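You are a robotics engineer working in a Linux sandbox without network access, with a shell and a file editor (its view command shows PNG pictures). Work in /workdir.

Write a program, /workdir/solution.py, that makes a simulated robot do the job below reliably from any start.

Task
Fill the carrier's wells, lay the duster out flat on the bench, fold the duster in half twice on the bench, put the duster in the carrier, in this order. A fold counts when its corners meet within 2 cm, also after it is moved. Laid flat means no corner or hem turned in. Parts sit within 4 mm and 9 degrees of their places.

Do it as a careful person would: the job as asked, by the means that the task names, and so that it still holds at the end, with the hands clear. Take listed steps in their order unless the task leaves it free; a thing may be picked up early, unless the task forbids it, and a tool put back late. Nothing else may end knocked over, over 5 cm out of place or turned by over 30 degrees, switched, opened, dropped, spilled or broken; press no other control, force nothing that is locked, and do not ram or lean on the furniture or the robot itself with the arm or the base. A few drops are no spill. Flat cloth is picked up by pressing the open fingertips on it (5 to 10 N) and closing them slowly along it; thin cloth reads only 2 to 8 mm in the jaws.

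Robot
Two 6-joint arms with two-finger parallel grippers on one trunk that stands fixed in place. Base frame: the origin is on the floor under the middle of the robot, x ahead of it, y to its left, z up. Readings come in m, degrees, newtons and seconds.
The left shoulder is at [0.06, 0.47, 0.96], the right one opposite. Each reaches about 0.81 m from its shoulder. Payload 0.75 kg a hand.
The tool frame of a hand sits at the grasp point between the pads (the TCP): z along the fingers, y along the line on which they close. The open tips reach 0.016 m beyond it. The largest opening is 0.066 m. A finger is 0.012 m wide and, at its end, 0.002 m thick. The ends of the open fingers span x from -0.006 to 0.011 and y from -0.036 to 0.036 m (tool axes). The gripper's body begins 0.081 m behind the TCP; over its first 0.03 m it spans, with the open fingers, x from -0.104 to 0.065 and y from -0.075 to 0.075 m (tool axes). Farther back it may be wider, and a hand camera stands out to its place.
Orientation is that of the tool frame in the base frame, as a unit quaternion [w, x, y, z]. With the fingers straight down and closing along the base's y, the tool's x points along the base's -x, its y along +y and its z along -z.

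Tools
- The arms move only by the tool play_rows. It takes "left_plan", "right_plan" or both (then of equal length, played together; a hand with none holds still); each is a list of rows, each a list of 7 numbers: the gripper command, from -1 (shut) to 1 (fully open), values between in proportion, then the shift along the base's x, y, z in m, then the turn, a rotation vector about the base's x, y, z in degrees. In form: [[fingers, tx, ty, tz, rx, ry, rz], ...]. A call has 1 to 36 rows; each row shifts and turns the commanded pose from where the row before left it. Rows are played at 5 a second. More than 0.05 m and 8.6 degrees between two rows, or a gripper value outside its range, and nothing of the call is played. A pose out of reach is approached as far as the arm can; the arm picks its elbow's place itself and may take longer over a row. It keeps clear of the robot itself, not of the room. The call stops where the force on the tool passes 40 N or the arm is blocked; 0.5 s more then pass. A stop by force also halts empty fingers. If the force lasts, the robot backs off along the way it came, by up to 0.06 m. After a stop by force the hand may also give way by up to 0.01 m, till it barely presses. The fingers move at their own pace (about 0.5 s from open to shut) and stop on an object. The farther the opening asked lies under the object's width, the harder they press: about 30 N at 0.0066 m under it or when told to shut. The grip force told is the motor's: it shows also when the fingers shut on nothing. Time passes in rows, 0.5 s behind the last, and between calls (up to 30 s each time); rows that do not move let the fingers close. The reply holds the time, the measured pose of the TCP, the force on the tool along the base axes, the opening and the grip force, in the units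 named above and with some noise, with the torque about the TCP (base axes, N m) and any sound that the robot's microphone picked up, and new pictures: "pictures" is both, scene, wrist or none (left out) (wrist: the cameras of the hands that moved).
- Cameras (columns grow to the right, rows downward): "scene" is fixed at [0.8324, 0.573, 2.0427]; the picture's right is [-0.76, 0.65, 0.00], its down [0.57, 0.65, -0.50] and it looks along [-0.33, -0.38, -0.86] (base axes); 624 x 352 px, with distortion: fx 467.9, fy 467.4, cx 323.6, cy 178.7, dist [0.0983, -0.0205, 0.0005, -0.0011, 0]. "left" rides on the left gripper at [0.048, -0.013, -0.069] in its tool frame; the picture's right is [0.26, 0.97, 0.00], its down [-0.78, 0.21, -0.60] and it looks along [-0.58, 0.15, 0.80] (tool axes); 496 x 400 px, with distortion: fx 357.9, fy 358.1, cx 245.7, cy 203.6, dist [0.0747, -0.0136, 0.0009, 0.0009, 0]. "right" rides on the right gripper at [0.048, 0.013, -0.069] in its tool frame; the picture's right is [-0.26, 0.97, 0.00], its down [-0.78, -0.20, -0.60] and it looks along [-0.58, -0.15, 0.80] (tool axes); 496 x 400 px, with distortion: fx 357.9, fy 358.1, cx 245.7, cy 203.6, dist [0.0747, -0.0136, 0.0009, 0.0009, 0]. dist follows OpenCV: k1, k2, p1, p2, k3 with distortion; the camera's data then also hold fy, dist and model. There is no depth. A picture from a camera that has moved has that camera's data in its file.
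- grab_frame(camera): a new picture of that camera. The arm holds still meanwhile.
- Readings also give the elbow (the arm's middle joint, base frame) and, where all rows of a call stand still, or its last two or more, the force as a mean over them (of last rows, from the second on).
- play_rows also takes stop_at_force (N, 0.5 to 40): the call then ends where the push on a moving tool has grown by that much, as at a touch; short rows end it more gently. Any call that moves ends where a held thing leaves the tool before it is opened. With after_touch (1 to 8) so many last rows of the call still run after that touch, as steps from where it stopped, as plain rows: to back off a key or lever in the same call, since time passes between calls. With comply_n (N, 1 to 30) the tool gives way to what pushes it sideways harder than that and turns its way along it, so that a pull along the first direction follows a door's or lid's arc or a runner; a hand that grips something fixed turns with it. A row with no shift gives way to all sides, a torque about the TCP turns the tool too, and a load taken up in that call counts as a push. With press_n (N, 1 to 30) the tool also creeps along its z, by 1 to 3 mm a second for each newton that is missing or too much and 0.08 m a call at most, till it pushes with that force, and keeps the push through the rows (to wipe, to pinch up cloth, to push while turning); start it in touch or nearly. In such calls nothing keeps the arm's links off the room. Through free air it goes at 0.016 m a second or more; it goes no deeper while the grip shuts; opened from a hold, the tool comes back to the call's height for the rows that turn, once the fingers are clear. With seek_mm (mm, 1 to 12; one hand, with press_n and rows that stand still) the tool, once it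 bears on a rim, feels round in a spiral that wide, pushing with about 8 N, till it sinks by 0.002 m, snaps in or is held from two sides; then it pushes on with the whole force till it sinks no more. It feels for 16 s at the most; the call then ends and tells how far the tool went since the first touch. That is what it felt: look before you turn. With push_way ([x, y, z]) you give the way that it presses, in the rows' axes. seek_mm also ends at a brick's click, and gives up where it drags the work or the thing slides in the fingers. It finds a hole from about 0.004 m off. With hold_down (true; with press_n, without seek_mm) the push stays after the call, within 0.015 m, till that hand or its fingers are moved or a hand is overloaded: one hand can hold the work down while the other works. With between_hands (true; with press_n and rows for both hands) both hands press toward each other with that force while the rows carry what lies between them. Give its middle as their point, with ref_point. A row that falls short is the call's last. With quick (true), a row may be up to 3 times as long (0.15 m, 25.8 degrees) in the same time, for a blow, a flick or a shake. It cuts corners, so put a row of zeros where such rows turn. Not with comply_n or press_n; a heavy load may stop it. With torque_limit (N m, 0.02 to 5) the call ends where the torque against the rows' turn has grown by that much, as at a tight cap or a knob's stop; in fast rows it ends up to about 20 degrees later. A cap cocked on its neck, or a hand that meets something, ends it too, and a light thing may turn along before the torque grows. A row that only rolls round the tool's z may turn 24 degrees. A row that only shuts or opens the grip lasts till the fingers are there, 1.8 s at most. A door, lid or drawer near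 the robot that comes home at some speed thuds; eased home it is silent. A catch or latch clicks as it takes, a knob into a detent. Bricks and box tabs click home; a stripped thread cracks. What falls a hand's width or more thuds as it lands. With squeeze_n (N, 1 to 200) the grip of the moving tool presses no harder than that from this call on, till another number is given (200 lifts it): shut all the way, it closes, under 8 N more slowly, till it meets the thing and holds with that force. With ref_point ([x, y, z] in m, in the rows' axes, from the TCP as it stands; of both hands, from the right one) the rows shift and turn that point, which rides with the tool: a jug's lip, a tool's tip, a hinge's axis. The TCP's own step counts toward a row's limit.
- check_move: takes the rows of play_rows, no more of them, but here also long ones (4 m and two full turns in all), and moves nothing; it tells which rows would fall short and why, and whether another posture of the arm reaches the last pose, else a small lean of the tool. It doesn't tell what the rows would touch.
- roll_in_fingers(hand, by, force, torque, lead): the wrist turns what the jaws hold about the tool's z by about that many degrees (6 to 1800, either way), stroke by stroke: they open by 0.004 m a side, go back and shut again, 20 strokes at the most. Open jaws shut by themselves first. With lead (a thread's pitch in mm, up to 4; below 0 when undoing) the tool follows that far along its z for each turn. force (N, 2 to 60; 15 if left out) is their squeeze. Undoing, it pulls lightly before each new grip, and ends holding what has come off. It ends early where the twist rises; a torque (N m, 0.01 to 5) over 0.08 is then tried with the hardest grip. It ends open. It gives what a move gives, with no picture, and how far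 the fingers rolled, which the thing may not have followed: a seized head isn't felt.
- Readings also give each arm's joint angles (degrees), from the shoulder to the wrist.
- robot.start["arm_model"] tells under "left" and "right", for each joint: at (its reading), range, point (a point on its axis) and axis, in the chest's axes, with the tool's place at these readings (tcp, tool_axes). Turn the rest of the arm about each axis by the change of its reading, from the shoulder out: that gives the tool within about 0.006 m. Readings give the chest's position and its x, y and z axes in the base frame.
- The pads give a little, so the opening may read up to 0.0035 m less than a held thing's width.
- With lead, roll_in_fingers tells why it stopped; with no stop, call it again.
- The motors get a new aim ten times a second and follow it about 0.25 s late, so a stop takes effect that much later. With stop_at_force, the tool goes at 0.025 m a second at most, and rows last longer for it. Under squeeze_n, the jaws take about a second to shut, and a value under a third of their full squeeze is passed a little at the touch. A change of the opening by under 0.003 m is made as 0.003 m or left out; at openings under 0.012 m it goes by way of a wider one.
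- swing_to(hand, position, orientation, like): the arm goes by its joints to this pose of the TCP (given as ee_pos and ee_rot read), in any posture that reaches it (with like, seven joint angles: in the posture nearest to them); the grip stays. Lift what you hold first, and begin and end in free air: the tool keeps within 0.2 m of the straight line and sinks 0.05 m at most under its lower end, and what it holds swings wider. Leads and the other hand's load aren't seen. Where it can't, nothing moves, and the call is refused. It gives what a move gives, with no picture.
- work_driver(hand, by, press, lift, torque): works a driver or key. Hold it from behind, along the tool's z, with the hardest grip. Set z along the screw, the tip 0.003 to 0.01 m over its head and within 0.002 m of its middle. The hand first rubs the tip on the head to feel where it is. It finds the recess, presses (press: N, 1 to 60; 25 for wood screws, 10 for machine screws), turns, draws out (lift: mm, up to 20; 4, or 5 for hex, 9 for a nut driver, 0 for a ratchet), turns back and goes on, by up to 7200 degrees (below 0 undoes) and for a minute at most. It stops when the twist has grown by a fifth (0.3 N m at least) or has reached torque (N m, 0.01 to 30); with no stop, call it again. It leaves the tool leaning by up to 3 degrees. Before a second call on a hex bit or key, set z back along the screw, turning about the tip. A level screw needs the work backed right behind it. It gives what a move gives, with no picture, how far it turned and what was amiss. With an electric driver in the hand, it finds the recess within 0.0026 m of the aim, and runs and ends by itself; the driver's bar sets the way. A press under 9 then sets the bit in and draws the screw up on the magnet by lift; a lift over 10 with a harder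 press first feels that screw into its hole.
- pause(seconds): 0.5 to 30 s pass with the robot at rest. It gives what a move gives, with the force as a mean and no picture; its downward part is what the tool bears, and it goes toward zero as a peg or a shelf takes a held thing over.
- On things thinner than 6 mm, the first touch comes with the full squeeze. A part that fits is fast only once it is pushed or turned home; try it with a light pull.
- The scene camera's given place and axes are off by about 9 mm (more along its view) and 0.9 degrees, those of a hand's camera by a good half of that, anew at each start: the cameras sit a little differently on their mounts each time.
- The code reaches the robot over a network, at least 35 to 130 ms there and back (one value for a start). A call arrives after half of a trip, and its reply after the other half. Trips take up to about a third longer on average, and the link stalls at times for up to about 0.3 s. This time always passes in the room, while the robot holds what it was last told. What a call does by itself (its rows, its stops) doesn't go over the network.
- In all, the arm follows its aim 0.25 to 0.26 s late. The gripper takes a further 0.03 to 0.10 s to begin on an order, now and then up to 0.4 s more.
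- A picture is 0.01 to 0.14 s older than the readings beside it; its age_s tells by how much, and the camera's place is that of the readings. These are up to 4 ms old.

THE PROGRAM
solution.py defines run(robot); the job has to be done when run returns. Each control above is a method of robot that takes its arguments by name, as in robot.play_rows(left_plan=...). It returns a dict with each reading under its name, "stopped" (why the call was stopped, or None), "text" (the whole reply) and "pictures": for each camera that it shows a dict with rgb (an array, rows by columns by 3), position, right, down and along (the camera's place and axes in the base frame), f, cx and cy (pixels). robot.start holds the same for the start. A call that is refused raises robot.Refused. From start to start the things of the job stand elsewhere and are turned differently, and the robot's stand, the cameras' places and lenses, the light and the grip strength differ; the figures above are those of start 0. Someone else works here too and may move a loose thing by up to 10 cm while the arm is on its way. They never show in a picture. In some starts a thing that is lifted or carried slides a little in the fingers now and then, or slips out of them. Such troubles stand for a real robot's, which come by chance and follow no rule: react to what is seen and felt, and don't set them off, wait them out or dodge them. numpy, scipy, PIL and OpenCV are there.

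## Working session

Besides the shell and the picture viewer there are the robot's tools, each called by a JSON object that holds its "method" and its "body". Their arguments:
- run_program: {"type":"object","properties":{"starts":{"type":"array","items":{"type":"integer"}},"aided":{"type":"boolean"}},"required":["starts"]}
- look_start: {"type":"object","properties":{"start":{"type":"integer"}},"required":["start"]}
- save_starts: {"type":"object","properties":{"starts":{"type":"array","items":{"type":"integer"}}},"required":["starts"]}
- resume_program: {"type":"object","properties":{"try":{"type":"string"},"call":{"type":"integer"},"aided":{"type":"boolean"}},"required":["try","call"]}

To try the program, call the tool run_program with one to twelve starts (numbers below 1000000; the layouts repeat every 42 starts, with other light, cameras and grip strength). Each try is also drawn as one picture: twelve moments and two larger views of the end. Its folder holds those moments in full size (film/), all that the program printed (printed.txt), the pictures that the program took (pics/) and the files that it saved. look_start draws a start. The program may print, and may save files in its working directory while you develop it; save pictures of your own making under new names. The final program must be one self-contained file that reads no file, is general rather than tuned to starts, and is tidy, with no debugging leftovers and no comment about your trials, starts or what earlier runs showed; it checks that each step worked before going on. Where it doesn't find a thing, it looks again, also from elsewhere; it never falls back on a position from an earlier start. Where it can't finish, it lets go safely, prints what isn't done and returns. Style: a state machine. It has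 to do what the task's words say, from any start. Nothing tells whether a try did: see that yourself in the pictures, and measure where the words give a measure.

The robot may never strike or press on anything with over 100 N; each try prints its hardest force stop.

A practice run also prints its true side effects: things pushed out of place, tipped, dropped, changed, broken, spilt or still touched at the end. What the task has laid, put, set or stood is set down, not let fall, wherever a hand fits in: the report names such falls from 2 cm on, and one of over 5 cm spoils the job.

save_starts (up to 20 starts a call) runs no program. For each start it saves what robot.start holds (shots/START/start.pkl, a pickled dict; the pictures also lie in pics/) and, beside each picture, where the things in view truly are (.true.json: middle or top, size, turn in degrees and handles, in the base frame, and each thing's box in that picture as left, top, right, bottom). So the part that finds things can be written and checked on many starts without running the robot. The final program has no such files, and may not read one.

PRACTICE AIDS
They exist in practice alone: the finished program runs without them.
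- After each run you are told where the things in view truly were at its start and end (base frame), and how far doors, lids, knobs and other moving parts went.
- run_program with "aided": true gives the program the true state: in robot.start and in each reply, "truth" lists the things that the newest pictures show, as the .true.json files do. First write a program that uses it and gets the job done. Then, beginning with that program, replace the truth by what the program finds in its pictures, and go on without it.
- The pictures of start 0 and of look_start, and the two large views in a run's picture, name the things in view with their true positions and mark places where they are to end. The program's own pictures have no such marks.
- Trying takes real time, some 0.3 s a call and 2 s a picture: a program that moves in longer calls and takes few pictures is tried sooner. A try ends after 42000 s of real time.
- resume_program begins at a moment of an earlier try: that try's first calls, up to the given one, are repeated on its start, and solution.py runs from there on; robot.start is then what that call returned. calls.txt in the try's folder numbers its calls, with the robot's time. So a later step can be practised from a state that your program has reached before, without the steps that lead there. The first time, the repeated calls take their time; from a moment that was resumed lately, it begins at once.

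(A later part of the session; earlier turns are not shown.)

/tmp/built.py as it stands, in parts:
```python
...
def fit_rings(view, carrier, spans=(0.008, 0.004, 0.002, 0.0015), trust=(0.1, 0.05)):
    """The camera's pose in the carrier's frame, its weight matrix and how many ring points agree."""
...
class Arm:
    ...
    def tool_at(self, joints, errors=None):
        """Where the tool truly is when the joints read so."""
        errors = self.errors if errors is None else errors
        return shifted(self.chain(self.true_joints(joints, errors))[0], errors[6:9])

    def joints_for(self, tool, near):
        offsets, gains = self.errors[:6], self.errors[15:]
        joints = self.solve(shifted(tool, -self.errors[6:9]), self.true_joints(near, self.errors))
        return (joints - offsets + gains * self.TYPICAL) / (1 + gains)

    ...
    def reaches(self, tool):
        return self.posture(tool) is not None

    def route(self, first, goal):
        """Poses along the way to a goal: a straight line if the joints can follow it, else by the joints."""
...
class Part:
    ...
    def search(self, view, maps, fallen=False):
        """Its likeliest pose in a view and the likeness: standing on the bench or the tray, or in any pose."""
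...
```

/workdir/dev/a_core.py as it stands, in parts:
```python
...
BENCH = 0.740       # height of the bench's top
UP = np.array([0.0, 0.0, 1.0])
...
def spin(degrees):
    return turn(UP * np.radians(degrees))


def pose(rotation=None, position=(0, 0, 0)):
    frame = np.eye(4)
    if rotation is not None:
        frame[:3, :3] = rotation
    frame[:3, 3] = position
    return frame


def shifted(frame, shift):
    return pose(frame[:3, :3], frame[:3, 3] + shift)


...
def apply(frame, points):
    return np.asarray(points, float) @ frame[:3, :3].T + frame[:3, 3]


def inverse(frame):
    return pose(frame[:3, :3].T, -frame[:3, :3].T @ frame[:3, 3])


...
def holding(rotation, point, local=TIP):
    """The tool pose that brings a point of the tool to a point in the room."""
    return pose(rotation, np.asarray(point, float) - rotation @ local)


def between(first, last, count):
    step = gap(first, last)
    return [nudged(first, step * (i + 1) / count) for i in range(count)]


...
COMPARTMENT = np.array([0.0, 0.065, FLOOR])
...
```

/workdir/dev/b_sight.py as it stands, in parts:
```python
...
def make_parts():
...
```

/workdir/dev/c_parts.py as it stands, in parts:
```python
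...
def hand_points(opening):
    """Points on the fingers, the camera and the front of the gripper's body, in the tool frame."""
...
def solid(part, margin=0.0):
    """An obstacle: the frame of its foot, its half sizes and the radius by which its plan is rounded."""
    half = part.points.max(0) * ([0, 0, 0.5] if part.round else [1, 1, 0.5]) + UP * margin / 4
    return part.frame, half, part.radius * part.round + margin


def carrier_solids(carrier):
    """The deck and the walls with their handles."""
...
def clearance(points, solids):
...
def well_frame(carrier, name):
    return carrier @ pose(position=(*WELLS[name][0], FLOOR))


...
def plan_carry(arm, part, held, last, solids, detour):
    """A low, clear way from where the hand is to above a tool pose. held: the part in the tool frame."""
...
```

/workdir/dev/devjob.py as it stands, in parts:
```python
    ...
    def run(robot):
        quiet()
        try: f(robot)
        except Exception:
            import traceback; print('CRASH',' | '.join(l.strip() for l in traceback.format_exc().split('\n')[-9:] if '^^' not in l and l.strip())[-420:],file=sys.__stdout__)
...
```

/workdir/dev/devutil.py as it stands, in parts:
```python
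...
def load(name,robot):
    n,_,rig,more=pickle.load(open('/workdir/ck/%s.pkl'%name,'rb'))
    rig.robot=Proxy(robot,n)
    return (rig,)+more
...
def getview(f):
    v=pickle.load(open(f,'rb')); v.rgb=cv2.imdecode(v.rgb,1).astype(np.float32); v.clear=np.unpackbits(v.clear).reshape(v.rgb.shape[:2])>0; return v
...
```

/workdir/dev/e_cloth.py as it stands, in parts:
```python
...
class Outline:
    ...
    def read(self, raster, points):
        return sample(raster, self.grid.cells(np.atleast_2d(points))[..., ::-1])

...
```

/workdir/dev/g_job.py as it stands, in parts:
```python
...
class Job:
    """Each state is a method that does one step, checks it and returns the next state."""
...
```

View /workdir/dev/v.png

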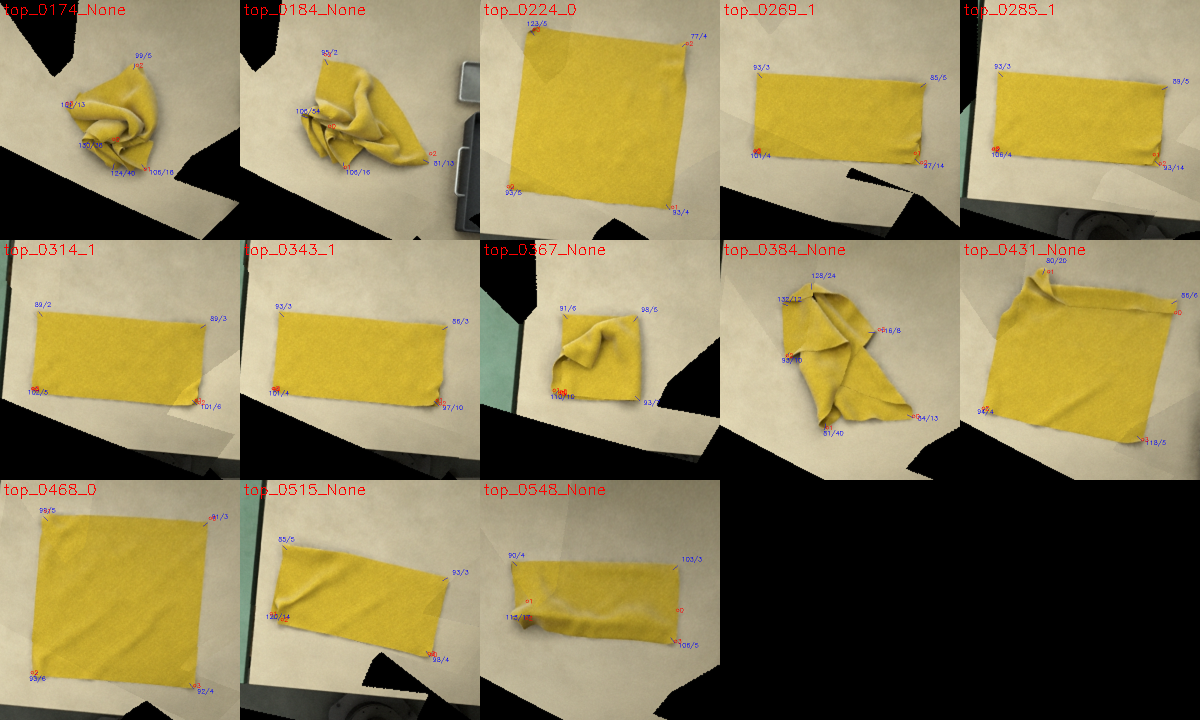

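```bash
cd /workdir/dev; for r in 201_start45 202_start45 203_start52; do grep -E "EDGE|PINCH l|BEHIND|DRAGGED|carried" ../runs/$r/log.txt | awk '$1>280 && $1<368' | tail -10 | sed -E 's/ +/ /g' | cut -c1-170; echo; done; cat > t62.py <<'E'
import sys,glob
from devjob import *
ims=[]; k=float(os.environ.get('K',0.8)); C=int(os.environ.get('C',3))
for a in sys.argv[1:]:
    if 'start' in a: run=a; continue
    v=getview(glob.glob('/workdir/runs/%s/views/%03d_?.pkl'%(run,int(a)))[0])
    im=np.uint8(np.clip(v.rgb[...,::-1],0,255)).copy(); cv2.putText(im,run[:3]+':'+a,(5,20),0,0.7,(0,0,255),2); ims.append(cv2.resize(im,None,fx=k,fy=k,interpolation=cv2.INTER_AREA))
while len(ims)%C: ims.append(ims[0]*0)
cv2.imwrite('v.png',np.vstack([np.hstack(ims[i:i+C]) for i in range(0,len(ims),C)]))
E
ls ../runs/202_start45/views ../runs/201_start45/views| tr '\n' ' '; cat x_f2.py | head -70
```

```text
284 EDGE -0.0007 0.0043
286 EDGE -0.0015 -0.0025
294 PINCH l t=474 tip [0.387 0.058 0.764] lean 3 str 0.88 F [ 3.2 -3.3 -4.1] w 2.6 
295 carried l t=475 tip [0.398 0.083 0.791] lean 1 str 0.85 F [ 5.4 -6.9 -2.6] w 2.6 miss [-3. -5. 1.] 
296 BEHIND 5 53
297 carried l t=478 tip [0.423 0.124 0.846] lean 32 str 0.69 F [ 5.1 -3.4 -1.3] w 2.6 miss [ 0. 4. -3.] 
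298 DRAGGED [ -4. -16.] [ 0.247 -0.0383 1.0433]
299 carried l t=481 tip [0.43 0.279 0.783] lean 26 str 0.63 F [ 0.2 -1. 2.1] w 2.6 miss [ 4. -0. -0.] 
300 carried l t=483 tip [0.422 0.325 0.764] lean 25 str 0.62 F [ 3.8 -0.9 -2.7] w 2.6 miss [-1. 2. -4.] 

284 EDGE -0.0007 0.0043
286 EDGE -0.0012 -0.0025
294 PINCH l t=474 tip [0.386 0.059 0.766] lean 3 str 0.87 F [ 4.8 -5.3 -4. ] w 2.3 
295 carried l t=475 tip [0.397 0.083 0.79 ] lean 1 str 0.85 F [ 5.5 -7.1 -2.5] w 2.3 miss [-2. -5. 3.] 
296 BEHIND 0 55
297 carried l t=478 tip [0.423 0.124 0.845] lean 32 str 0.69 F [ 5. -4. -1.5] w 2.3 miss [ 0. 3. -2.] 
298 DRAGGED [ -4. -15.] [ 0.2473 -0.0384 1.0434]
299 carried l t=481 tip [0.429 0.28 0.783] lean 26 str 0.63 F [1. 0.1 1. ] w 2.3 miss [4. 0. 1.] 
300 carried l t=484 tip [0.422 0.327 0.763] lean 26 str 0.63 F [ 5.4 -0.1 -2.5] w 2.3 miss [-2. 2. -3.] 

326 PINCH l t=535 tip [0.38 0.051 0.764] lean 3 str 0.89 F [ 1.2 -1.4 -3.6] w 10.5 
345 EDGE 0.0023 -0.0017
347 EDGE 0.0015 0.0000
355 PINCH l t=584 tip [0.38 0.039 0.764] lean 3 str 0.90 F [ 5.2 -6.4 -2.8] w 3.2 
356 carried l t=585 tip [0.389 0.064 0.789] lean 1 str 0.88 F [ 4.8 -7.5 -2.8] w 3.0 miss [-1. -5. 3.] 
357 BEHIND 24 66
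358 carried l t=588 tip [0.416 0.107 0.846] lean 32 str 0.70 F [ 5.2 -3.3 -3.8] w 2.9 miss [-1. 2. -3.] 
359 DRAGGED [ -2. -16.] [ 0.2443 -0.0593 1.0477]
360 carried l t=591 tip [0.412 0.257 0.785] lean 26 str 0.62 F [-0.7 -0.4 1.5] w 2.9 miss [ 3. 1. -2.] 
361 carried l t=593 tip [0.399 0.307 0.762] lean 25 str 0.60 F [ 3.3 -1.8 -2.7] w 2.9 miss [ 0. 2. -2.] 

../runs/201_start45/views: 284_l.pkl 286_l.pkl 288_r.pkl 296_l.pkl 298_r.pkl 307_l.pkl 309_l.pkl 311_l.pkl  ../runs/202_start45/views: 284_l.pkl 286_l.pkl 288_r.pkl 296_l.pkl 298_r.pkl 307_l.pkl 309_l.pkl 311_l.pkl from devjob import *
def fold2(job,legs,hold=0.07,style=TWO_PLY,offs=(-0.001,-0.003,-0.0007,0.004),speed=0.1,target=None,relook=None):
    """legs: (distance from the right end, or if negative from the left; height; lean; yaw; aside); None: look"""
    h=job.hands; rig=job.rig; corners=job.outline.corners(); arm=h.left; along=unit(corners[3]-corners[0]); ahead=np.cross(along,UP); R=h.right
    left=corners[3]+((target or hold-0.004)+offs[0])*ahead-offs[1]*along; right=corners[0]+(hold+offs[2])*ahead+offs[3]*along; n=length(left-right)
    c0=tcorners(rig)
    tool=over_hem(arm,right,along,h.solids,style); h.pinch(arm,tool,along,style); h.holds[arm]=edge_hold(tool,along); first=True
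    def see():
        p=at_height(arm.tip,BENCH+0.04)+0.02*ahead-0.02*along; v=rig.look(R); q=v.pixels(p).ravel(); k=length(p-v.eye)/0.3
        cv2.imwrite('g%04dc.png'%rig.robot.n,np.uint8(np.clip(cv2.warpAffine(v.rgb,np.array([[k,0,150-k*q[0]],[0,k,130-k*q[1]]]),(300,260)),0,255))[::-1,::-1,::-1])
        try: print('PINCHDRAG',((np.array(truth_of(rig.reply)['duster']['own_corners'])[3]-c0[3])[:2]*1e3).round().astype(int))
        except Exception as e: print('nodrag',e)
    for i,group in enumerate(legs):
        T=[aloft(arm,(right if d>0 else left)+d*along+UP*z+a*ahead,spin(yaw)@tilted(hand(bearing(along)-90),along,lean)) for d,z,lean,yaw,a in ((*g,0,0)[:5] for g in group)]
        h.carry({arm:T},0.05 if group is legs[-1] else speed)
        if first: rig.move({R:viewpoint(R,right+0.2*along+0.05*UP,0.46,0,25,floor=BENCH+0.15,spot=(0,-0.2))},speed=0.3); first=False
        if group is not legs[-1]: see()
        if relook and i in relook: shot(rig,arm,'%04dL'%rig.robot.n)
    h.stroke({arm:along}); see(); stack(rig,'end')

def film(job,p,k0=0.3):
    rig=job.rig; v=rig.look(rig.right); q=v.pixels(p).ravel(); k=length(p-v.eye)/k0
    cv2.imwrite('g%04dc.png'%rig.robot.n,np.uint8(np.clip(cv2.warpAffine(v.rgb,np.array([[k,0,150-k*q[0]],[0,k,130-k*q[1]]]),(300,260)),0,255))[::-1,::-1,::-1])
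def sweep(job,corners,opening=0.02,lean=25,heights=(0.011,0.012,0.016,0.03),off=0.0):
    h=job.hands; rig=job.rig; arm=h.left; d=unit(corners[2]-corners[0]); P=[corners[0]+s*(corners[2]-corners[0])+off*np.cross(UP,d) for s in (0.3,0.55,0.75,1.0)]
    rot=hand(bearing(d),lean)
    rig.move({rig.right:viewpoint(rig.right,corners.mean(0),0.42,0,25,floor=BENCH+0.15,spot=(0,-0.2))},speed=0.3)
    rig.move({arm:[aloft(arm,P[0]+UP*z,rot) for z in (0.09,0.04)]},grips={arm:order(opening)})
    for p,z in zip(P,heights):
        rig.move({arm:aloft(arm,p+UP*z,rot)},speed=0.06); film(job,corners.mean(0)+0.02*UP); print('PINCHZ %.0f'%((arm.tip[2]-BENCH)*1e3))
    rig.move({arm:clear_of_bench(arm)}); film(job,corners.mean(0)+0.02*UP); stack(rig,'swept')
```

```bash
cd /workdir/dev; python3 t62.py 203_start52 357 202_start45 296 201_start45 296 203_start52 359 202_start45 298 201_start45 298
```

```text
(no output)
```

View /workdir/dev/v.png

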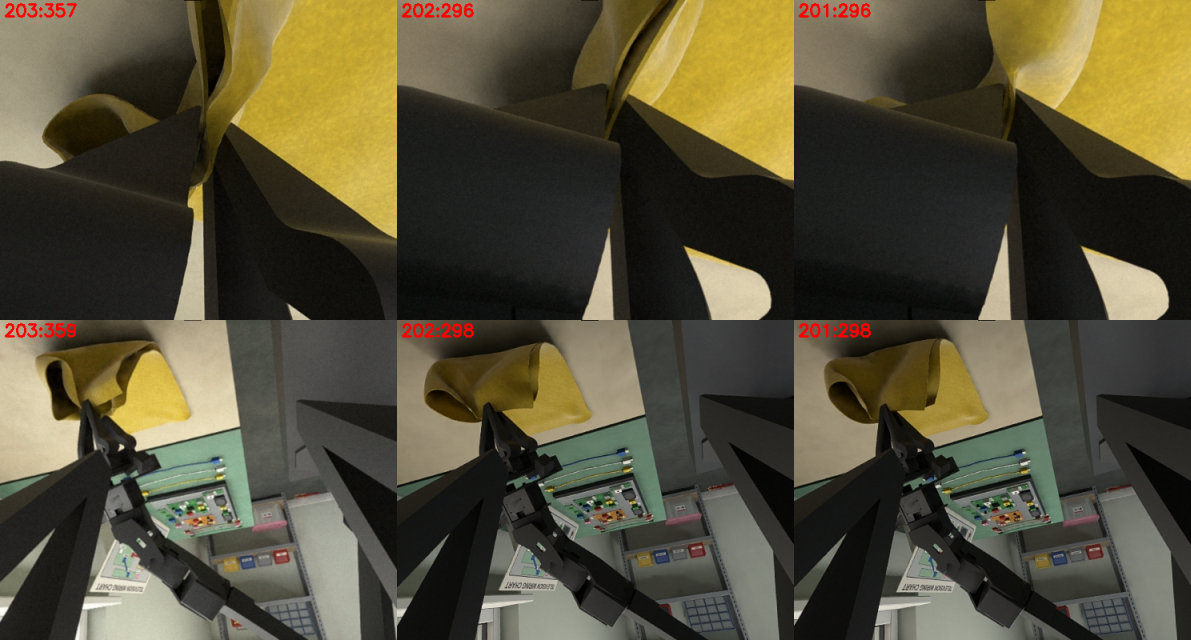

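```bash
cd /workdir/dev; grep -n "^WELLS\|^DECK\|^FLOOR\|^COMPARTMENT\|^TIP\|^OPENING" -A0 *.py | grep -v "^t[0-9]\|^x_" ; sed -n '/^WELLS = /,/^}/p' d_setup.py | head -12; sed -n '/^def make_parts/,/^$/p' b_sight.py | cut -c1-170; sed -n '/    def move/,/    def settle/p' a_core.py; cat > t63.py <<'E'
from devjob import *
import c_parts
V={n:getview('/workdir/runs/203_start50/views/%03d_r.pkl'%n) for n in (167,171)}
job,_=Job.__new__(Job),None
rig,d=pickle.load(__import__('gzip').open('/workdir/runs/203_start52/ck/174.pkl.gz'))
arm=rig.right; parts=make_parts()
carrier=holding(spin(1),np.array([0.371,-0.131,BENCH]),COMPARTMENT*[1,1,0]); carrier=shifted(carrier,[0.004,0,0])
for p in parts: p.frame=well_frame(carrier,p.name)
fuse=[p for p in parts if 'fuse' in p.name][0]
sol={p.name:[solid(p)] for p in parts if p is not fuse}; sol['carrier']=carrier_solids(carrier)
arm.tool=V[167].tool; arm.width=0.0415
held=inverse(arm.tool)@pose(spin(-87),(0.594,-0.072,0.759))
last=shifted(V[171].tool,-UP*0.03)
solids=carrier_solids(carrier)+[solid(p,0.006) for p in parts if p is not fuse]
w=plan_carry(arm,fuse,held,last,solids,apply(carrier,COMPARTMENT))
path=between(w[0],w[1],10)+between(w[1],w[2],10)+between(w[2],V[171].tool,3)
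box=np.array([(x,y,z) for x in np.linspace(-0.104,0.065,12) for y in np.linspace(-0.075,0.075,11) for z in(-0.081,-0.096,-0.111)])
cyl=np.array([(0.04*np.cos(a),0.04*np.sin(a),z) for a in np.arange(0,6.28,0.4) for z in np.arange(-0.22,-0.1,0.01)])
for T in path[::2]:
    print(T[:3,3].round(3),T[:3,2].round(2),*['%s %s'%(n,min(((round(1e3*clearance(apply(T,P),s)),k[:6]) for k,s in sol.items()))) for n,P in (('now',hand_points(0.0415)),('part',apply(held,fuse.points)),('box',box),('cyl',cyl))])
E
python3 t63.py
```

```text
a_core.py:12:OPENING = 0.066     # of the fully open fingers
a_core.py:13:TIP = np.array([0.003, 0.0, 0.016])     # middle of the fingertips, in the tool frame
--
a_core.py:265:DECK = 0.025        # height of the wells' deck over the bench
a_core.py:266:FLOOR = 0.004       # of the wells' and the compartment's floor
a_core.py:267:WELLS = {           # in the carrier's frame: middle, half sizes of the painted ring, weights of its colour
--
a_core.py:275:WELLS_MIDDLE = np.array([0.004, -0.110, DECK])
a_core.py:276:COMPARTMENT = np.array([0.0, 0.065, FLOOR])
def make_parts():
    box = np.array([[x, y, z] for x in (-0.0107, 0.0107) for y in (-0.021, 0.021) for z in (0, 0.052)])
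    return [
        Part("heat paste", "navy", 0.047, {
            "navy": turned((0, 23), (1.2, 24), (33, 24)), "white": turned((33, 24), (45, 24), (46, 23))}),
        Part("contact cleaner", "red", 0.078, {
            "red": turned((0, 19.7), (1, 20.5), (71, 20.5)), "white": turned((71, 20.5), (93.7, 20.5), (95, 19.2))}),
        Part("screen spray", "blue", 0.068, {
            "white": turned((0, 16), (1.5, 17.5), (73.5, 17.5), (75, 16)),
            "blue": turned((75, 10.8), (104, 10.8), (105, 9.7))}),
        Part("dusting brush", "brown", 0.052, {
            "brown": turned((0, 13), (1, 14), (43, 14)), "steel": turned((43, 13), (54, 13)),
            "black": turned((54, 12), (72, 14.5), (80, 11.4))}),
        Part("solder dispenser", "green", 0.054, {
            "green": turned((0, 10.7), (1, 11.5), (51, 11.5)), "white": turned((51, 11.5), (60.8, 11.5), (62, 10.3))}),
        Part("fuse pack", "orange", 0.049, {"orange": box}),
    ]
    def move(self, goals, speed=0.15, **options):
        """Take each arm along straight lines through its poses, all in step."""
        goals = {arm: way_ if isinstance(way_, list) else [way_] for arm, way_ in goals.items()}
        paths, joints = {arm: [] for arm in goals}, {arm: arm.joints for arm in goals}
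        for leg in zip(*goals.values()):
            routes = {arm: arm.route(joints[arm], goal) for arm, goal in zip(goals, leg)}
            count = 1
            for arm, route in routes.items():
                tools = [arm.tool_at(j) for j in route]
                steps = np.array([gap(a, b) for a, b in zip(tools, tools[1:])])
                need = np.maximum(length(steps[:, 3:]) / min(speed / 5, 0.042), length(steps[:, :3]) / np.radians(7))
                count = max(count, int(np.ceil(need.max() * len(need))))
            for arm, route in routes.items():
                shares = np.arange(1, count + 1) / count * (len(route) - 1)
                along = np.array([np.interp(shares, np.arange(len(route)), column) for column in route.T]).T
                paths[arm] += [arm.tool_at(j) for j in along]
                joints[arm] = route[-1]
        return self.play(paths, **options)

    def settle(self, goals, within=0.001, tries=5):Traceback (most recent call last):
  File "/workdir/dev/t63.py", line 11, in <module>
    arm.tool=V[167].tool; arm.width=0.0415
    ^^^^^^^^
AttributeError: property 'tool' of 'Arm' object has no setter
```

```bash
cd /workdir/dev; sed -n '/^class Arm/,/^class Rig/p' a_core.py; sed -n '/^class Rig/,/    def move/p' a_core.py
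```

```text
class Arm:
    """One arm: its kinematics, the errors of its readings and the slack in its joints."""

    JOINTS = [0, 1, 3, 4, 5, 6]
    # Unknowns: joint offsets, base shift, camera mount (turn, shift), joint gains.
    USUAL = np.r_[np.radians([0, -1.25, 0.55, 0, 0, 0]), 0, 0, -0.006, [0] * 6, 0.002, -0.006, -0.011, 0.003, -0.011, -0.004]
    SPREAD = np.r_[np.radians([0.8, 0.5, 0.6, 3, 3, 3]), 0.01, 0.005, 0.003, [0.008] * 3, [0.005] * 3, [0.004] * 6]
    TYPICAL = np.radians([0, 10, 95, 0, 70, 0])

    def __init__(self, side, start):
        self.side = side
        model = start["arm_model"][side]
        chest = pose(np.array(start["chest axes"], float).T, start["chest position"])
        self.zero = np.radians(model["at"])[self.JOINTS]
        self.limits = np.radians(model["range"])[self.JOINTS]
        self.axes = unit(np.array(model["axis"])[self.JOINTS] @ chest[:3, :3].T)
        self.pivots = apply(chest, np.array(model["point"])[self.JOINTS])
        u, _, vt = np.linalg.svd(np.array(model["tool_axes"]).T)
        self.rest = chest @ pose(u @ vt, model["tcp"])
        self.shoulder = self.pivots[1]
        self.span = length(self.pivots[2] - self.pivots[1]) + length(self.pivots[4] - self.pivots[2])
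        self.wrist = apply(inverse(self.rest), self.pivots[4])
        self.errors = self.USUAL
        self.slack = np.zeros(6)
        self.grip = 1.0
        self.balance = np.ones(3, np.float32)       # of its camera's colours
        self.read(start)
        self.mount = inverse(self.chain(self.joints)[0]) @ View(start["pictures"][side]).told

    def read(self, reply):
        w, x, y, z = reply[self.side + "_ee_rot"]
        told = pose(Rotation.from_quat([x, y, z, w]).as_matrix(), reply[self.side + "_ee_pos"])
        self.joints = self.solve(told, np.radians(reply[self.side + "_joint angles"])[self.JOINTS])
        self.width = reply[self.side + "_gripper_width"]
        self.force = np.array(reply.get(self.side + "_mean force", reply[self.side + "_ft_force"]))

    def chain(self, joints):
        """The tool's pose at these joint angles, and its Jacobian."""
        frame, axes, pivots = np.eye(4), np.empty((6, 3)), np.empty((6, 3))
        for i in range(6):
            axes[i], pivots[i] = frame[:3, :3] @ self.axes[i], apply(frame, self.pivots[i])
            rotation = turn(self.axes[i] * (joints[i] - self.zero[i]))
            frame = frame @ pose(rotation, self.pivots[i] - rotation @ self.pivots[i])
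        tool = frame @ self.rest
        return tool, np.c_[axes, np.cross(axes, tool[:3, 3] - pivots)].T

    def solve(self, tool, joints):
        for _ in range(25):
            frame, jacobian = self.chain(joints)
            miss = gap(frame, tool)
            if abs(miss).max() < 1e-5:
                break
            step = np.linalg.solve(jacobian.T @ jacobian + 1e-5 * np.eye(6), jacobian.T @ miss)
            joints = joints + step * min(1.0, 0.4 / abs(step).max())
        return joints

    def true_joints(self, joints, errors):
        return joints + errors[:6] + errors[15:] * (joints - self.TYPICAL)

    def tool_at(self, joints, errors=None):
        """Where the tool truly is when the joints read so."""
        errors = self.errors if errors is None else errors
        return shifted(self.chain(self.true_joints(joints, errors))[0], errors[6:9])

    def joints_for(self, tool, near):
        offsets, gains = self.errors[:6], self.errors[15:]
        joints = self.solve(shifted(tool, -self.errors[6:9]), self.true_joints(near, self.errors))
        return (joints - offsets + gains * self.TYPICAL) / (1 + gains)

    @property
    def tool(self):
        return self.tool_at(self.joints)

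    @property
    def tip(self):
        return apply(self.tool, TIP)

    def camera_at(self, view, errors=None):
        errors = self.errors if errors is None else errors
        mount = inverse(self.chain(view.joints)[0]) @ view.told
        return self.tool_at(view.joints, errors) @ nudged(mount, errors[9:15])

    def toward(self, point):
        return bearing(np.asarray(point)[:2] - self.shoulder[:2])

    @property
    def twist(self):
        """How far the forearm may roll; less on the arm that works among the upright parts."""
        return np.radians(90 if self.side == "right" else 115)

    def stretch(self, tool):
        """How much of its length the arm needs for this pose."""
        return length(apply(tool, self.wrist) - self.errors[6:9] - self.shoulder) / self.span

    def allows(self, joints):
        """Within the joints' ranges, and with the wrist well away from lying straight."""
        margin = np.radians(5)
        return bool((joints > self.limits[:, 0] + margin).all() and (joints < self.limits[:, 1] - margin).all()
                    and abs(joints[3]) < self.twist and joints[4] > np.radians(12))

    def posture(self, tool):
        """The joint readings for a pose, or None if it is out of reach."""
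        if not 0.33 < self.stretch(tool) < 0.975:
            return None
        heading = self.toward(apply(tool, self.wrist)) * self.axes[0][2]
        roll = wrap(self.toward(tool[:3, 3]) - bearing(tool[:3, 1]) + 90) * self.axes[0][2]
        joints = self.joints_for(tool, self.TYPICAL + np.radians([heading, 0, 0, 0, 0, roll]))
        return joints if abs(gap(self.tool_at(joints), tool)).max() < 1e-3 and self.allows(joints) else None

    def reaches(self, tool):
        return self.posture(tool) is not None

    def route(self, first, goal):
        """Poses along the way to a goal: a straight line if the joints can follow it, else by the joints."""
        last = self.posture(goal)
        line, joints = between(self.tool_at(first), goal, 12), [first]
        for tool in line:
            joints.append(self.joints_for(tool, joints[-1]))
        straight = (all(map(self.allows, joints[2:])) and max(map(self.stretch, line)) < 0.985
                    and abs(np.diff(joints, axis=0)).max() < 0.5)
        if last is None or straight and abs(joints[-1] - last).max() < 0.01:
            return np.array(joints)
        return np.linspace(first, last, 13)

    def aiming(self, rotation, point, distance, spot=(0.0, -0.1)):
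        """The tool pose that shows a point, at this distance, between the fingers."""
        mount = nudged(self.mount, self.errors[9:15])
        return holding(rotation, point, apply(mount, distance * unit(np.array([*spot, 1.0]))))

    def friction(self):
        """By how much each joint trails its command; the shoulder's share grows with the reach."""
        reach = length(self.tip[:2] - self.shoulder[:2])
        return np.radians([0.18, 0.25 + 1.15 * reach, 0.4, 0.2, 0.25, 0.2])

    def rows(self, tools, grips, quick=False):
        """Rows that take the tool through these true poses, allowing for the joints' friction."""
        joints, slack, friction = self.joints, self.slack, self.friction()
        command, rows = self.chain(joints + slack)[0], []
        for tool, grip in zip(tools, grips):
            if tool is not None:
                goal = self.joints_for(tool, joints)
                urge = np.clip((goal - joints) / np.radians(0.08), -1, 1)
                slack = slack + abs(urge) ** 2 * (np.sign(urge) * friction - slack)
                joints = goal
            step = gap(command, self.chain(joints + slack)[0])
            step /= max(1.0, max(length(step[:3]) / np.radians(8.5), length(step[3:]) / 0.049) / (3 if quick else 1))
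            command = nudged(command, step)
            rows.append([float(v) for v in (grip, *step[3:], *np.degrees(step[:3]))])
        return rows, (self.joints, joints + slack, slack)

    def catch_up(self, before, aim, slack):
        """After a move: a joint that was dragged along trails by its friction, the others by what is left."""
        friction = self.friction()
        dragged = (self.joints - before) * np.sign(slack) > np.radians(0.15)
        self.slack = np.clip(np.where(dragged, slack, aim - self.joints), -friction, friction)


class Rig:
class Rig:
    """Both arms and the cameras, in true coordinates."""

    def __init__(self, robot):
        self.robot = robot
        self.left, self.right = Arm("left", robot.start), Arm("right", robot.start)
        self.arms = [self.left, self.right]
        self.reply = robot.start

    def other(self, arm):
        return self.left if arm is self.right else self.right

    def take(self, reply):
        self.reply = reply
        if "left the tool" in (reply["stopped"] or ""):
            self.reply = dict(reply, stopped="slipped")
            reply = self.robot.pause(seconds=1.5)       # the empty fingers shut meanwhile
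        for arm in self.arms:
            arm.read(reply)

    def play(self, paths, grips=None, **options):
        """Play poses (None: stand still) row by row. Returns why it was stopped, or None."""
        count = max(map(len, paths.values()))
        for first in range(0, count, 36):
            plans, aims = {}, {}
            for arm, path in paths.items():
                tools = (list(path) + [None] * count)[:count][first:first + 36]
                orders = np.broadcast_to((grips or {}).get(arm, arm.grip), count)[first:first + 36]
                plans[arm.side + "_plan"], aims[arm] = arm.rows(tools, orders, "quick" in options)
                arm.grip = float(orders[-1])
            self.take(self.robot.play_rows(**plans, **options))
            for arm, aim in aims.items():
                arm.catch_up(*aim)
                if "measured one" in (self.reply["stopped"] or "") or self.reply["stopped"] == "slipped":
                    arm.slack = np.zeros(6)
            if self.reply["stopped"] or "out of reach" in self.reply["text"]:
                return self.reply["stopped"] or "out of reach"
        return None

    def move(self, goals, speed=0.15, **options):
```

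```bash
cd /workdir/dev; python3 - <<'E'
s=open('t63.py').read()
s=s.replace("arm.tool=V[167].tool; arm.width=0.0415","arm.errors=arm.USUAL; arm.joints=arm.joints_for(V[167].tool,V[167].joints); arm.width=0.0415; print(np.degrees(V[167].joints),np.degrees(V[171].joints),np.degrees(arm.limits).T)")
s=s.replace("for T in path[::2]:","""j=arm.joints; path=[]
for g in w+[V[171].tool]:
    r=arm.route(j,g); j=r[-1]; print('leg',arm.reaches(g),np.degrees(j).round(),'maxstep',np.degrees(abs(np.diff(r,axis=0)).max())); path+=[arm.tool_at(q) for q in r[1:]]
for T in path[9::3]:""")
open('t63.py','w').write(s)
E
python3 t63.py
```

```text
[ 43.9868  54.4373  65.3111 -53.6728  33.7125  79.9956] [  28.8604   29.3267  115.9599   81.7279   43.7742 -125.6126] [[-175. -104.    2. -175. -105. -175.]
 [ 175.   70.  178.  175.  126.  175.]]
leg True [ 44.  52.  63. -50.  35.  72.] maxstep 0.36034623279376343
leg False [  37.   32.  104.   99.    9. -107.] maxstep 112.97349412421079
leg True [  30.   26.  115.   76.   43. -122.] maxstep 2.861750164419756
leg True [  30.   30.  115.   80.   42. -127.] maxstep 0.40408472481178886
[ 0.593 -0.073  0.831] [ 0.73  0.09 -0.68] now (55, 'carrie') part (43, 'carrie') box (63, 'carrie') cyl (102, 'carrie')
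[ 0.584 -0.075  0.835] [ 0.72  0.13 -0.68] now (60, 'carrie') part (48, 'carrie') box (68, 'carrie') cyl (107, 'carrie')
[ 0.557 -0.083  0.836] [ 0.68  0.26 -0.68] now (54, 'carrie') part (47, 'carrie') box (59, 'screen') cyl (91, 'screen')
[ 0.529 -0.091  0.836] [ 0.62  0.39 -0.68] now (46, 'carrie') part (19, 'carrie') box (36, 'screen') cyl (74, 'screen')
[ 0.502 -0.099  0.836] [ 0.54  0.5  -0.68] now (45, 'carrie') part (16, 'carrie') box (18, 'screen') cyl (59, 'screen')
[ 0.478 -0.105  0.836] [ 0.44  0.59 -0.68] now (40, 'screen') part (16, 'carrie') box (13, 'screen') cyl (51, 'screen')
[ 0.455 -0.109  0.835] [ 0.33  0.66 -0.68] now (39, 'screen') part (16, 'carrie') box (13, 'screen') cyl (45, 'screen')
[ 0.428 -0.116  0.835] [ 0.2   0.71 -0.67] now (35, 'screen') part (37, 'carrie') box (13, 'screen') cyl (41, 'screen')
[ 0.398 -0.127  0.835] [ 0.06  0.74 -0.67] now (30, 'screen') part (47, 'carrie') box (9, 'screen') cyl (39, 'screen')
[ 0.376 -0.137  0.834] [-0.04  0.75 -0.67] now (20, 'dustin') part (46, 'carrie') box (6, 'screen') cyl (40, 'screen')
[ 0.376 -0.137  0.829] [-0.04  0.75 -0.67] now (20, 'dustin') part (41, 'carrie') box (3, 'screen') cyl (36, 'screen')
[ 0.376 -0.137  0.824] [-0.04  0.75 -0.67] now (20, 'dustin') part (35, 'carrie') box (-3, 'screen') cyl (36, 'screen')
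[ 0.376 -0.137  0.818] [-0.04  0.75 -0.67] now (20, 'dustin') part (30, 'carrie') box (-5, 'screen') cyl (32, 'screen')
```

```bash
cd /workdir/dev; sed -n '/^def ring_points/,/^def search_carrier/p;/^def fit_rings/,/^class /p' a_core.py | head -90; grep -n "^def \|^class " a_core.py d_setup.py b_sight.py | cut -c1-120 | awk -F: '{printf "%s; ", $3}'; for d in $(ls -d ../runs/*_start*); do if [ -d $d/ck ] && grep -q "in hand" $d/log.txt; then echo $d; fi; done
```

```text
def fit_rings(view, carrier, spans=(0.008, 0.004, 0.002, 0.0015), trust=(0.1, 0.05)):
    """The camera's pose in the carrier's frame, its weight matrix and how many ring points agree."""
    prior = camera = inverse(carrier) @ view.pose
    colours = {name: blur(ring_colour(view, name), 0.8) for name in WELLS}
    fine, side = 0.00025, 12
    for span in spans:
        marks, normals, rays = [], [], []
        offsets = np.arange(-span - side * fine, span + (side + 0.5) * fine, fine)
        for name in WELLS:
            points, outward = well_ring(name)
            pixels = view.pixels(points[:, None] + offsets[None, :, None] * outward[:, None], camera)
            values = ndimage.uniform_filter1d(sample(colours[name], pixels), 5, axis=1)
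            middle, inner, outer = values[:, side:-side], values[:, :-2 * side], values[:, 2 * side:]
            index, _ = peaks(ndimage.gaussian_filter1d(middle - (inner + outer) / 2, 2, axis=1))
            height = (middle - np.maximum(inner, outer))[np.arange(40), np.rint(index).astype(int)]
            good = view.sees(pixels).all(1) & (height > max(4, 0.35 * np.percentile(height, 80)))
            if good.any():
                marks.append(points[good])
                normals.append(outward[good])
                rays.append(view.rays(view.pixels(points + (index * fine - span)[:, None] * outward, camera)[good]))
        if sum(map(len, marks)) < 30:
            return None, None, 0
        marks, normals, rays = np.vstack(marks), np.vstack(normals), np.vstack(rays)

        def errors(step):
            trial = nudged(camera, step)
            sight = rays @ trial[:3, :3].T
            run = (DECK - trial[2, 3]) / sight[:, 2]
            return ((trial[:3, 3] + sight * run[:, None] - marks) * normals).sum(1) / run * view.focal[0]

        def misfit(step):
            return np.r_[soften(errors(step), span * 300) / 0.25, gap(prior, nudged(camera, step)) / np.repeat(trust, 3)]
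        fit = least_squares(misfit, np.zeros(6), method="lm")
        agreeing = int((abs(errors(fit.x)) < 0.7).sum())
        camera = nudged(camera, fit.x)
    spread = np.linalg.inv(fit.jac.T @ fit.jac) + np.diag(np.repeat([0.002, 0.0005], 3) ** 2)
    return camera, np.linalg.cholesky(np.linalg.inv(spread)).T, agreeing


# ---------------------------------------------------------------- the arms

def order(width):
    """The gripper command for an opening."""
    return np.clip(2 * np.asarray(width) / OPENING - 1, -1, 1)


class Arm:
class Setback(Exception); def turn(vector); def turn_of(matrix); def spin(degrees); def pose(rotation=None, position=(0, 0, 0)); def shifted(frame, shift); def nudged(frame, step); def gap(frame, goal); def apply(frame, points); def inverse(frame); def length(vector); def unit(vector); def bearing(vector); def way(degrees); def wrap(degrees, period=360); def at_height(point, height); def hand(yaw, lean=0.0, toward=None); def holding(rotation, point, local=TIP); def between(first, last, count); def soften(errors, scale); class View; def sample(image, pixels); def blur(image, sigma); def peaks(scores); class Grid; def finger_corners(width); def finger_edges(width); def hide_fingers(view, width); def find_fingertips(view, mount, width); def carrier_at(x, y, yaw); def well_ring(name); def ring_colour(view, name); def search_carrier(view, low, high, yaws); def fit_rings(view, carrier, spans=(0.008, 0.004, 0.002, 0.0015), trust=(0.1, 0.05)); def order(width); class Arm; class Rig; class Calibration; def park(rig, *arms); def viewpoint(arm, point, distance, yaw=0.0, lean=0.0, sway=0.0, floor=BENCH + 0.15, spot=(0.0, -0.1)); def calibrate_fingers(rig, calibration, arm); def guess_carrier(rig); def calibrate_arm(rig, calibration, arm, carrier, angles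); def colour_traits(view); def colour_maps(view); def turned(*profile); class Part; def make_parts(); ../runs/139_start21
../runs/139_start3
../runs/166_start45
../runs/166_start46
../runs/203_start52
```

```bash
cd /workdir/dev; cat > t64.py <<'E'
from devjob import *
import glob,gzip,re
for run in ('139_start21','139_start3','166_start45','166_start46','203_start52'):
    D='/workdir/runs/'+run; ck=sorted(glob.glob(D+'/ck/*'),key=lambda f:int(os.path.basename(f).split('.')[0]))[0]
    rig,d=pickle.load(gzip.open(ck)); carrier=d['calibration'].carrier
    L=open(D+'/log.txt').read().split('\n'); calls=[]
    for i,l in enumerate(L):
        if ' down ' in l: calls.append([int(m.split()[0]) for m in L[:i] if 'in hand' in m][-1])
    out=[]
    for n in calls:
        v=getview(D+'/views/%03d_r.pkl'%n)
        cam,_,a=fit_rings(v,carrier,(0.005,0.003,0.0015),(0.015,0.005))
        bad=[fit_rings(v,shifted(carrier,r*way(b)),(0.005,0.003,0.0015),(0.015,0.005))[2] for r,b in((0.02,30),(0.03,140),(0.05,250),(0.065,0),(0.065,90),(0.09,300))]
        out.append('%d:%d/%d'%(n,a,max(bad)))
    print(run,*out)
E
python3 t64.py
```

```text
139_start21 52:0/0 74:0/0 100:0/0 121:0/0 142:0/0 166:0/0 176:0/0 185:0/0 196:0/0 210:0/0 234:36/0
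139_start3 52:0/0 75:33/0 99:0/0 123:27/0 144:61/0 166:42/0 174:39/0
166_start45 52:37/0 78:32/0 102:0/0 127:25/0 152:64/0 175:49/0
166_start46 52:51/0 73:0/0 100:0/0 126:0/0 151:0/0 175:0/0 186:0/0
203_start52 52:33/0 73:41/0 97:0/0 119:28/0 140:63/0 162:46/0
```

```bash
cd /workdir/dev; cat > t65.py <<'E'
import glob,re,os,numpy as np
for d in sorted(glob.glob('/workdir/runs/*_start*'),key=os.path.getmtime):
    if int(os.path.basename(d).split('_')[0])<120 or not os.path.exists(d+'/log.txt'): continue
    c={}; P=[]; downs=[]
    for l in open(d+'/log.txt'):
        m=re.search(r'CORNER (\w+) \[(array.*)\]',l)
        if m: 
            q=[np.array([float(x) for x in a.split(',')]) for a in re.findall(r'array\(\[(.*?)\]\)',m[2])]
            c[m[1]]=min(q,key=lambda p:p[0]+(p[1] if m[1]=='right' else -p[1]))
        m=re.search(r'PINCH . .* w ([0-9.]+)',l)
        if m: P.append(m[1])
        m=re.search(r'TRUE open (\S+).*\) \[(.*?)\]',l)
        if m and len(c)==2:
            e=c['left']-c['right']+[0,335]; p=sorted(float(x) for x in m[2].split())
            print(os.path.basename(d),l.split()[0],'mid',((c['left']+c['right'])/2).round(),'skew %.1f len %.0f'%(np.degrees(np.arctan2(e[0],e[1])),np.hypot(*e)),P[-2:],'->',[int(x) for x in p[:3]])
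        if m: c={}
E
python3 t65.py | tail -32; for d in $(ls -dtr ../runs/*_start* | tail -150); do grep -E " down |score " $d/log.txt 2>/dev/null | awk '/score/{if(n>1)printf "%d ",n; n=0} / down /{n++} END{if(n>1)printf "%d ",n}' ; done; echo; cat ../runs/*_start*/log.txt 2>/dev/null | grep -c " down "
```

```text
152_start34 303 mid [ -4. -40.] skew -6.9 len 326 ['2.3', '2.0'] -> [6, 15, 323]
152_start34 481 mid [  2. -30.] skew -6.0 len 318 ['2.0', '2.0'] -> [3, 12, 329]
165_start0 434 mid [6. 6.] skew 1.6 len 326 ['2.4', '2.0'] -> [8, 17, 319]
166_start46 336 mid [-25.   6.] skew 1.9 len 239 ['2.1', '1.1'] -> [326, 331, 335]
166_start46 382 mid [-22.  -6.] skew -1.9 len 330 ['1.9', '1.6'] -> [7, 19, 325]
166_start45 282 mid [ 4. 20.] skew 2.9 len 332 ['2.3', '2.0'] -> [2, 16, 323]
203_start52 269 mid [ 18. -30.] skew -3.2 len 323 ['1.9', '1.5'] -> [3, 23, 320]
203_start52 515 mid [ 2. 28.] skew 7.1 len 322 ['1.9', '2.4'] -> [14, 26, 302]
2 2 8 8 2 2 5 3 3 2 12 5 
326
```

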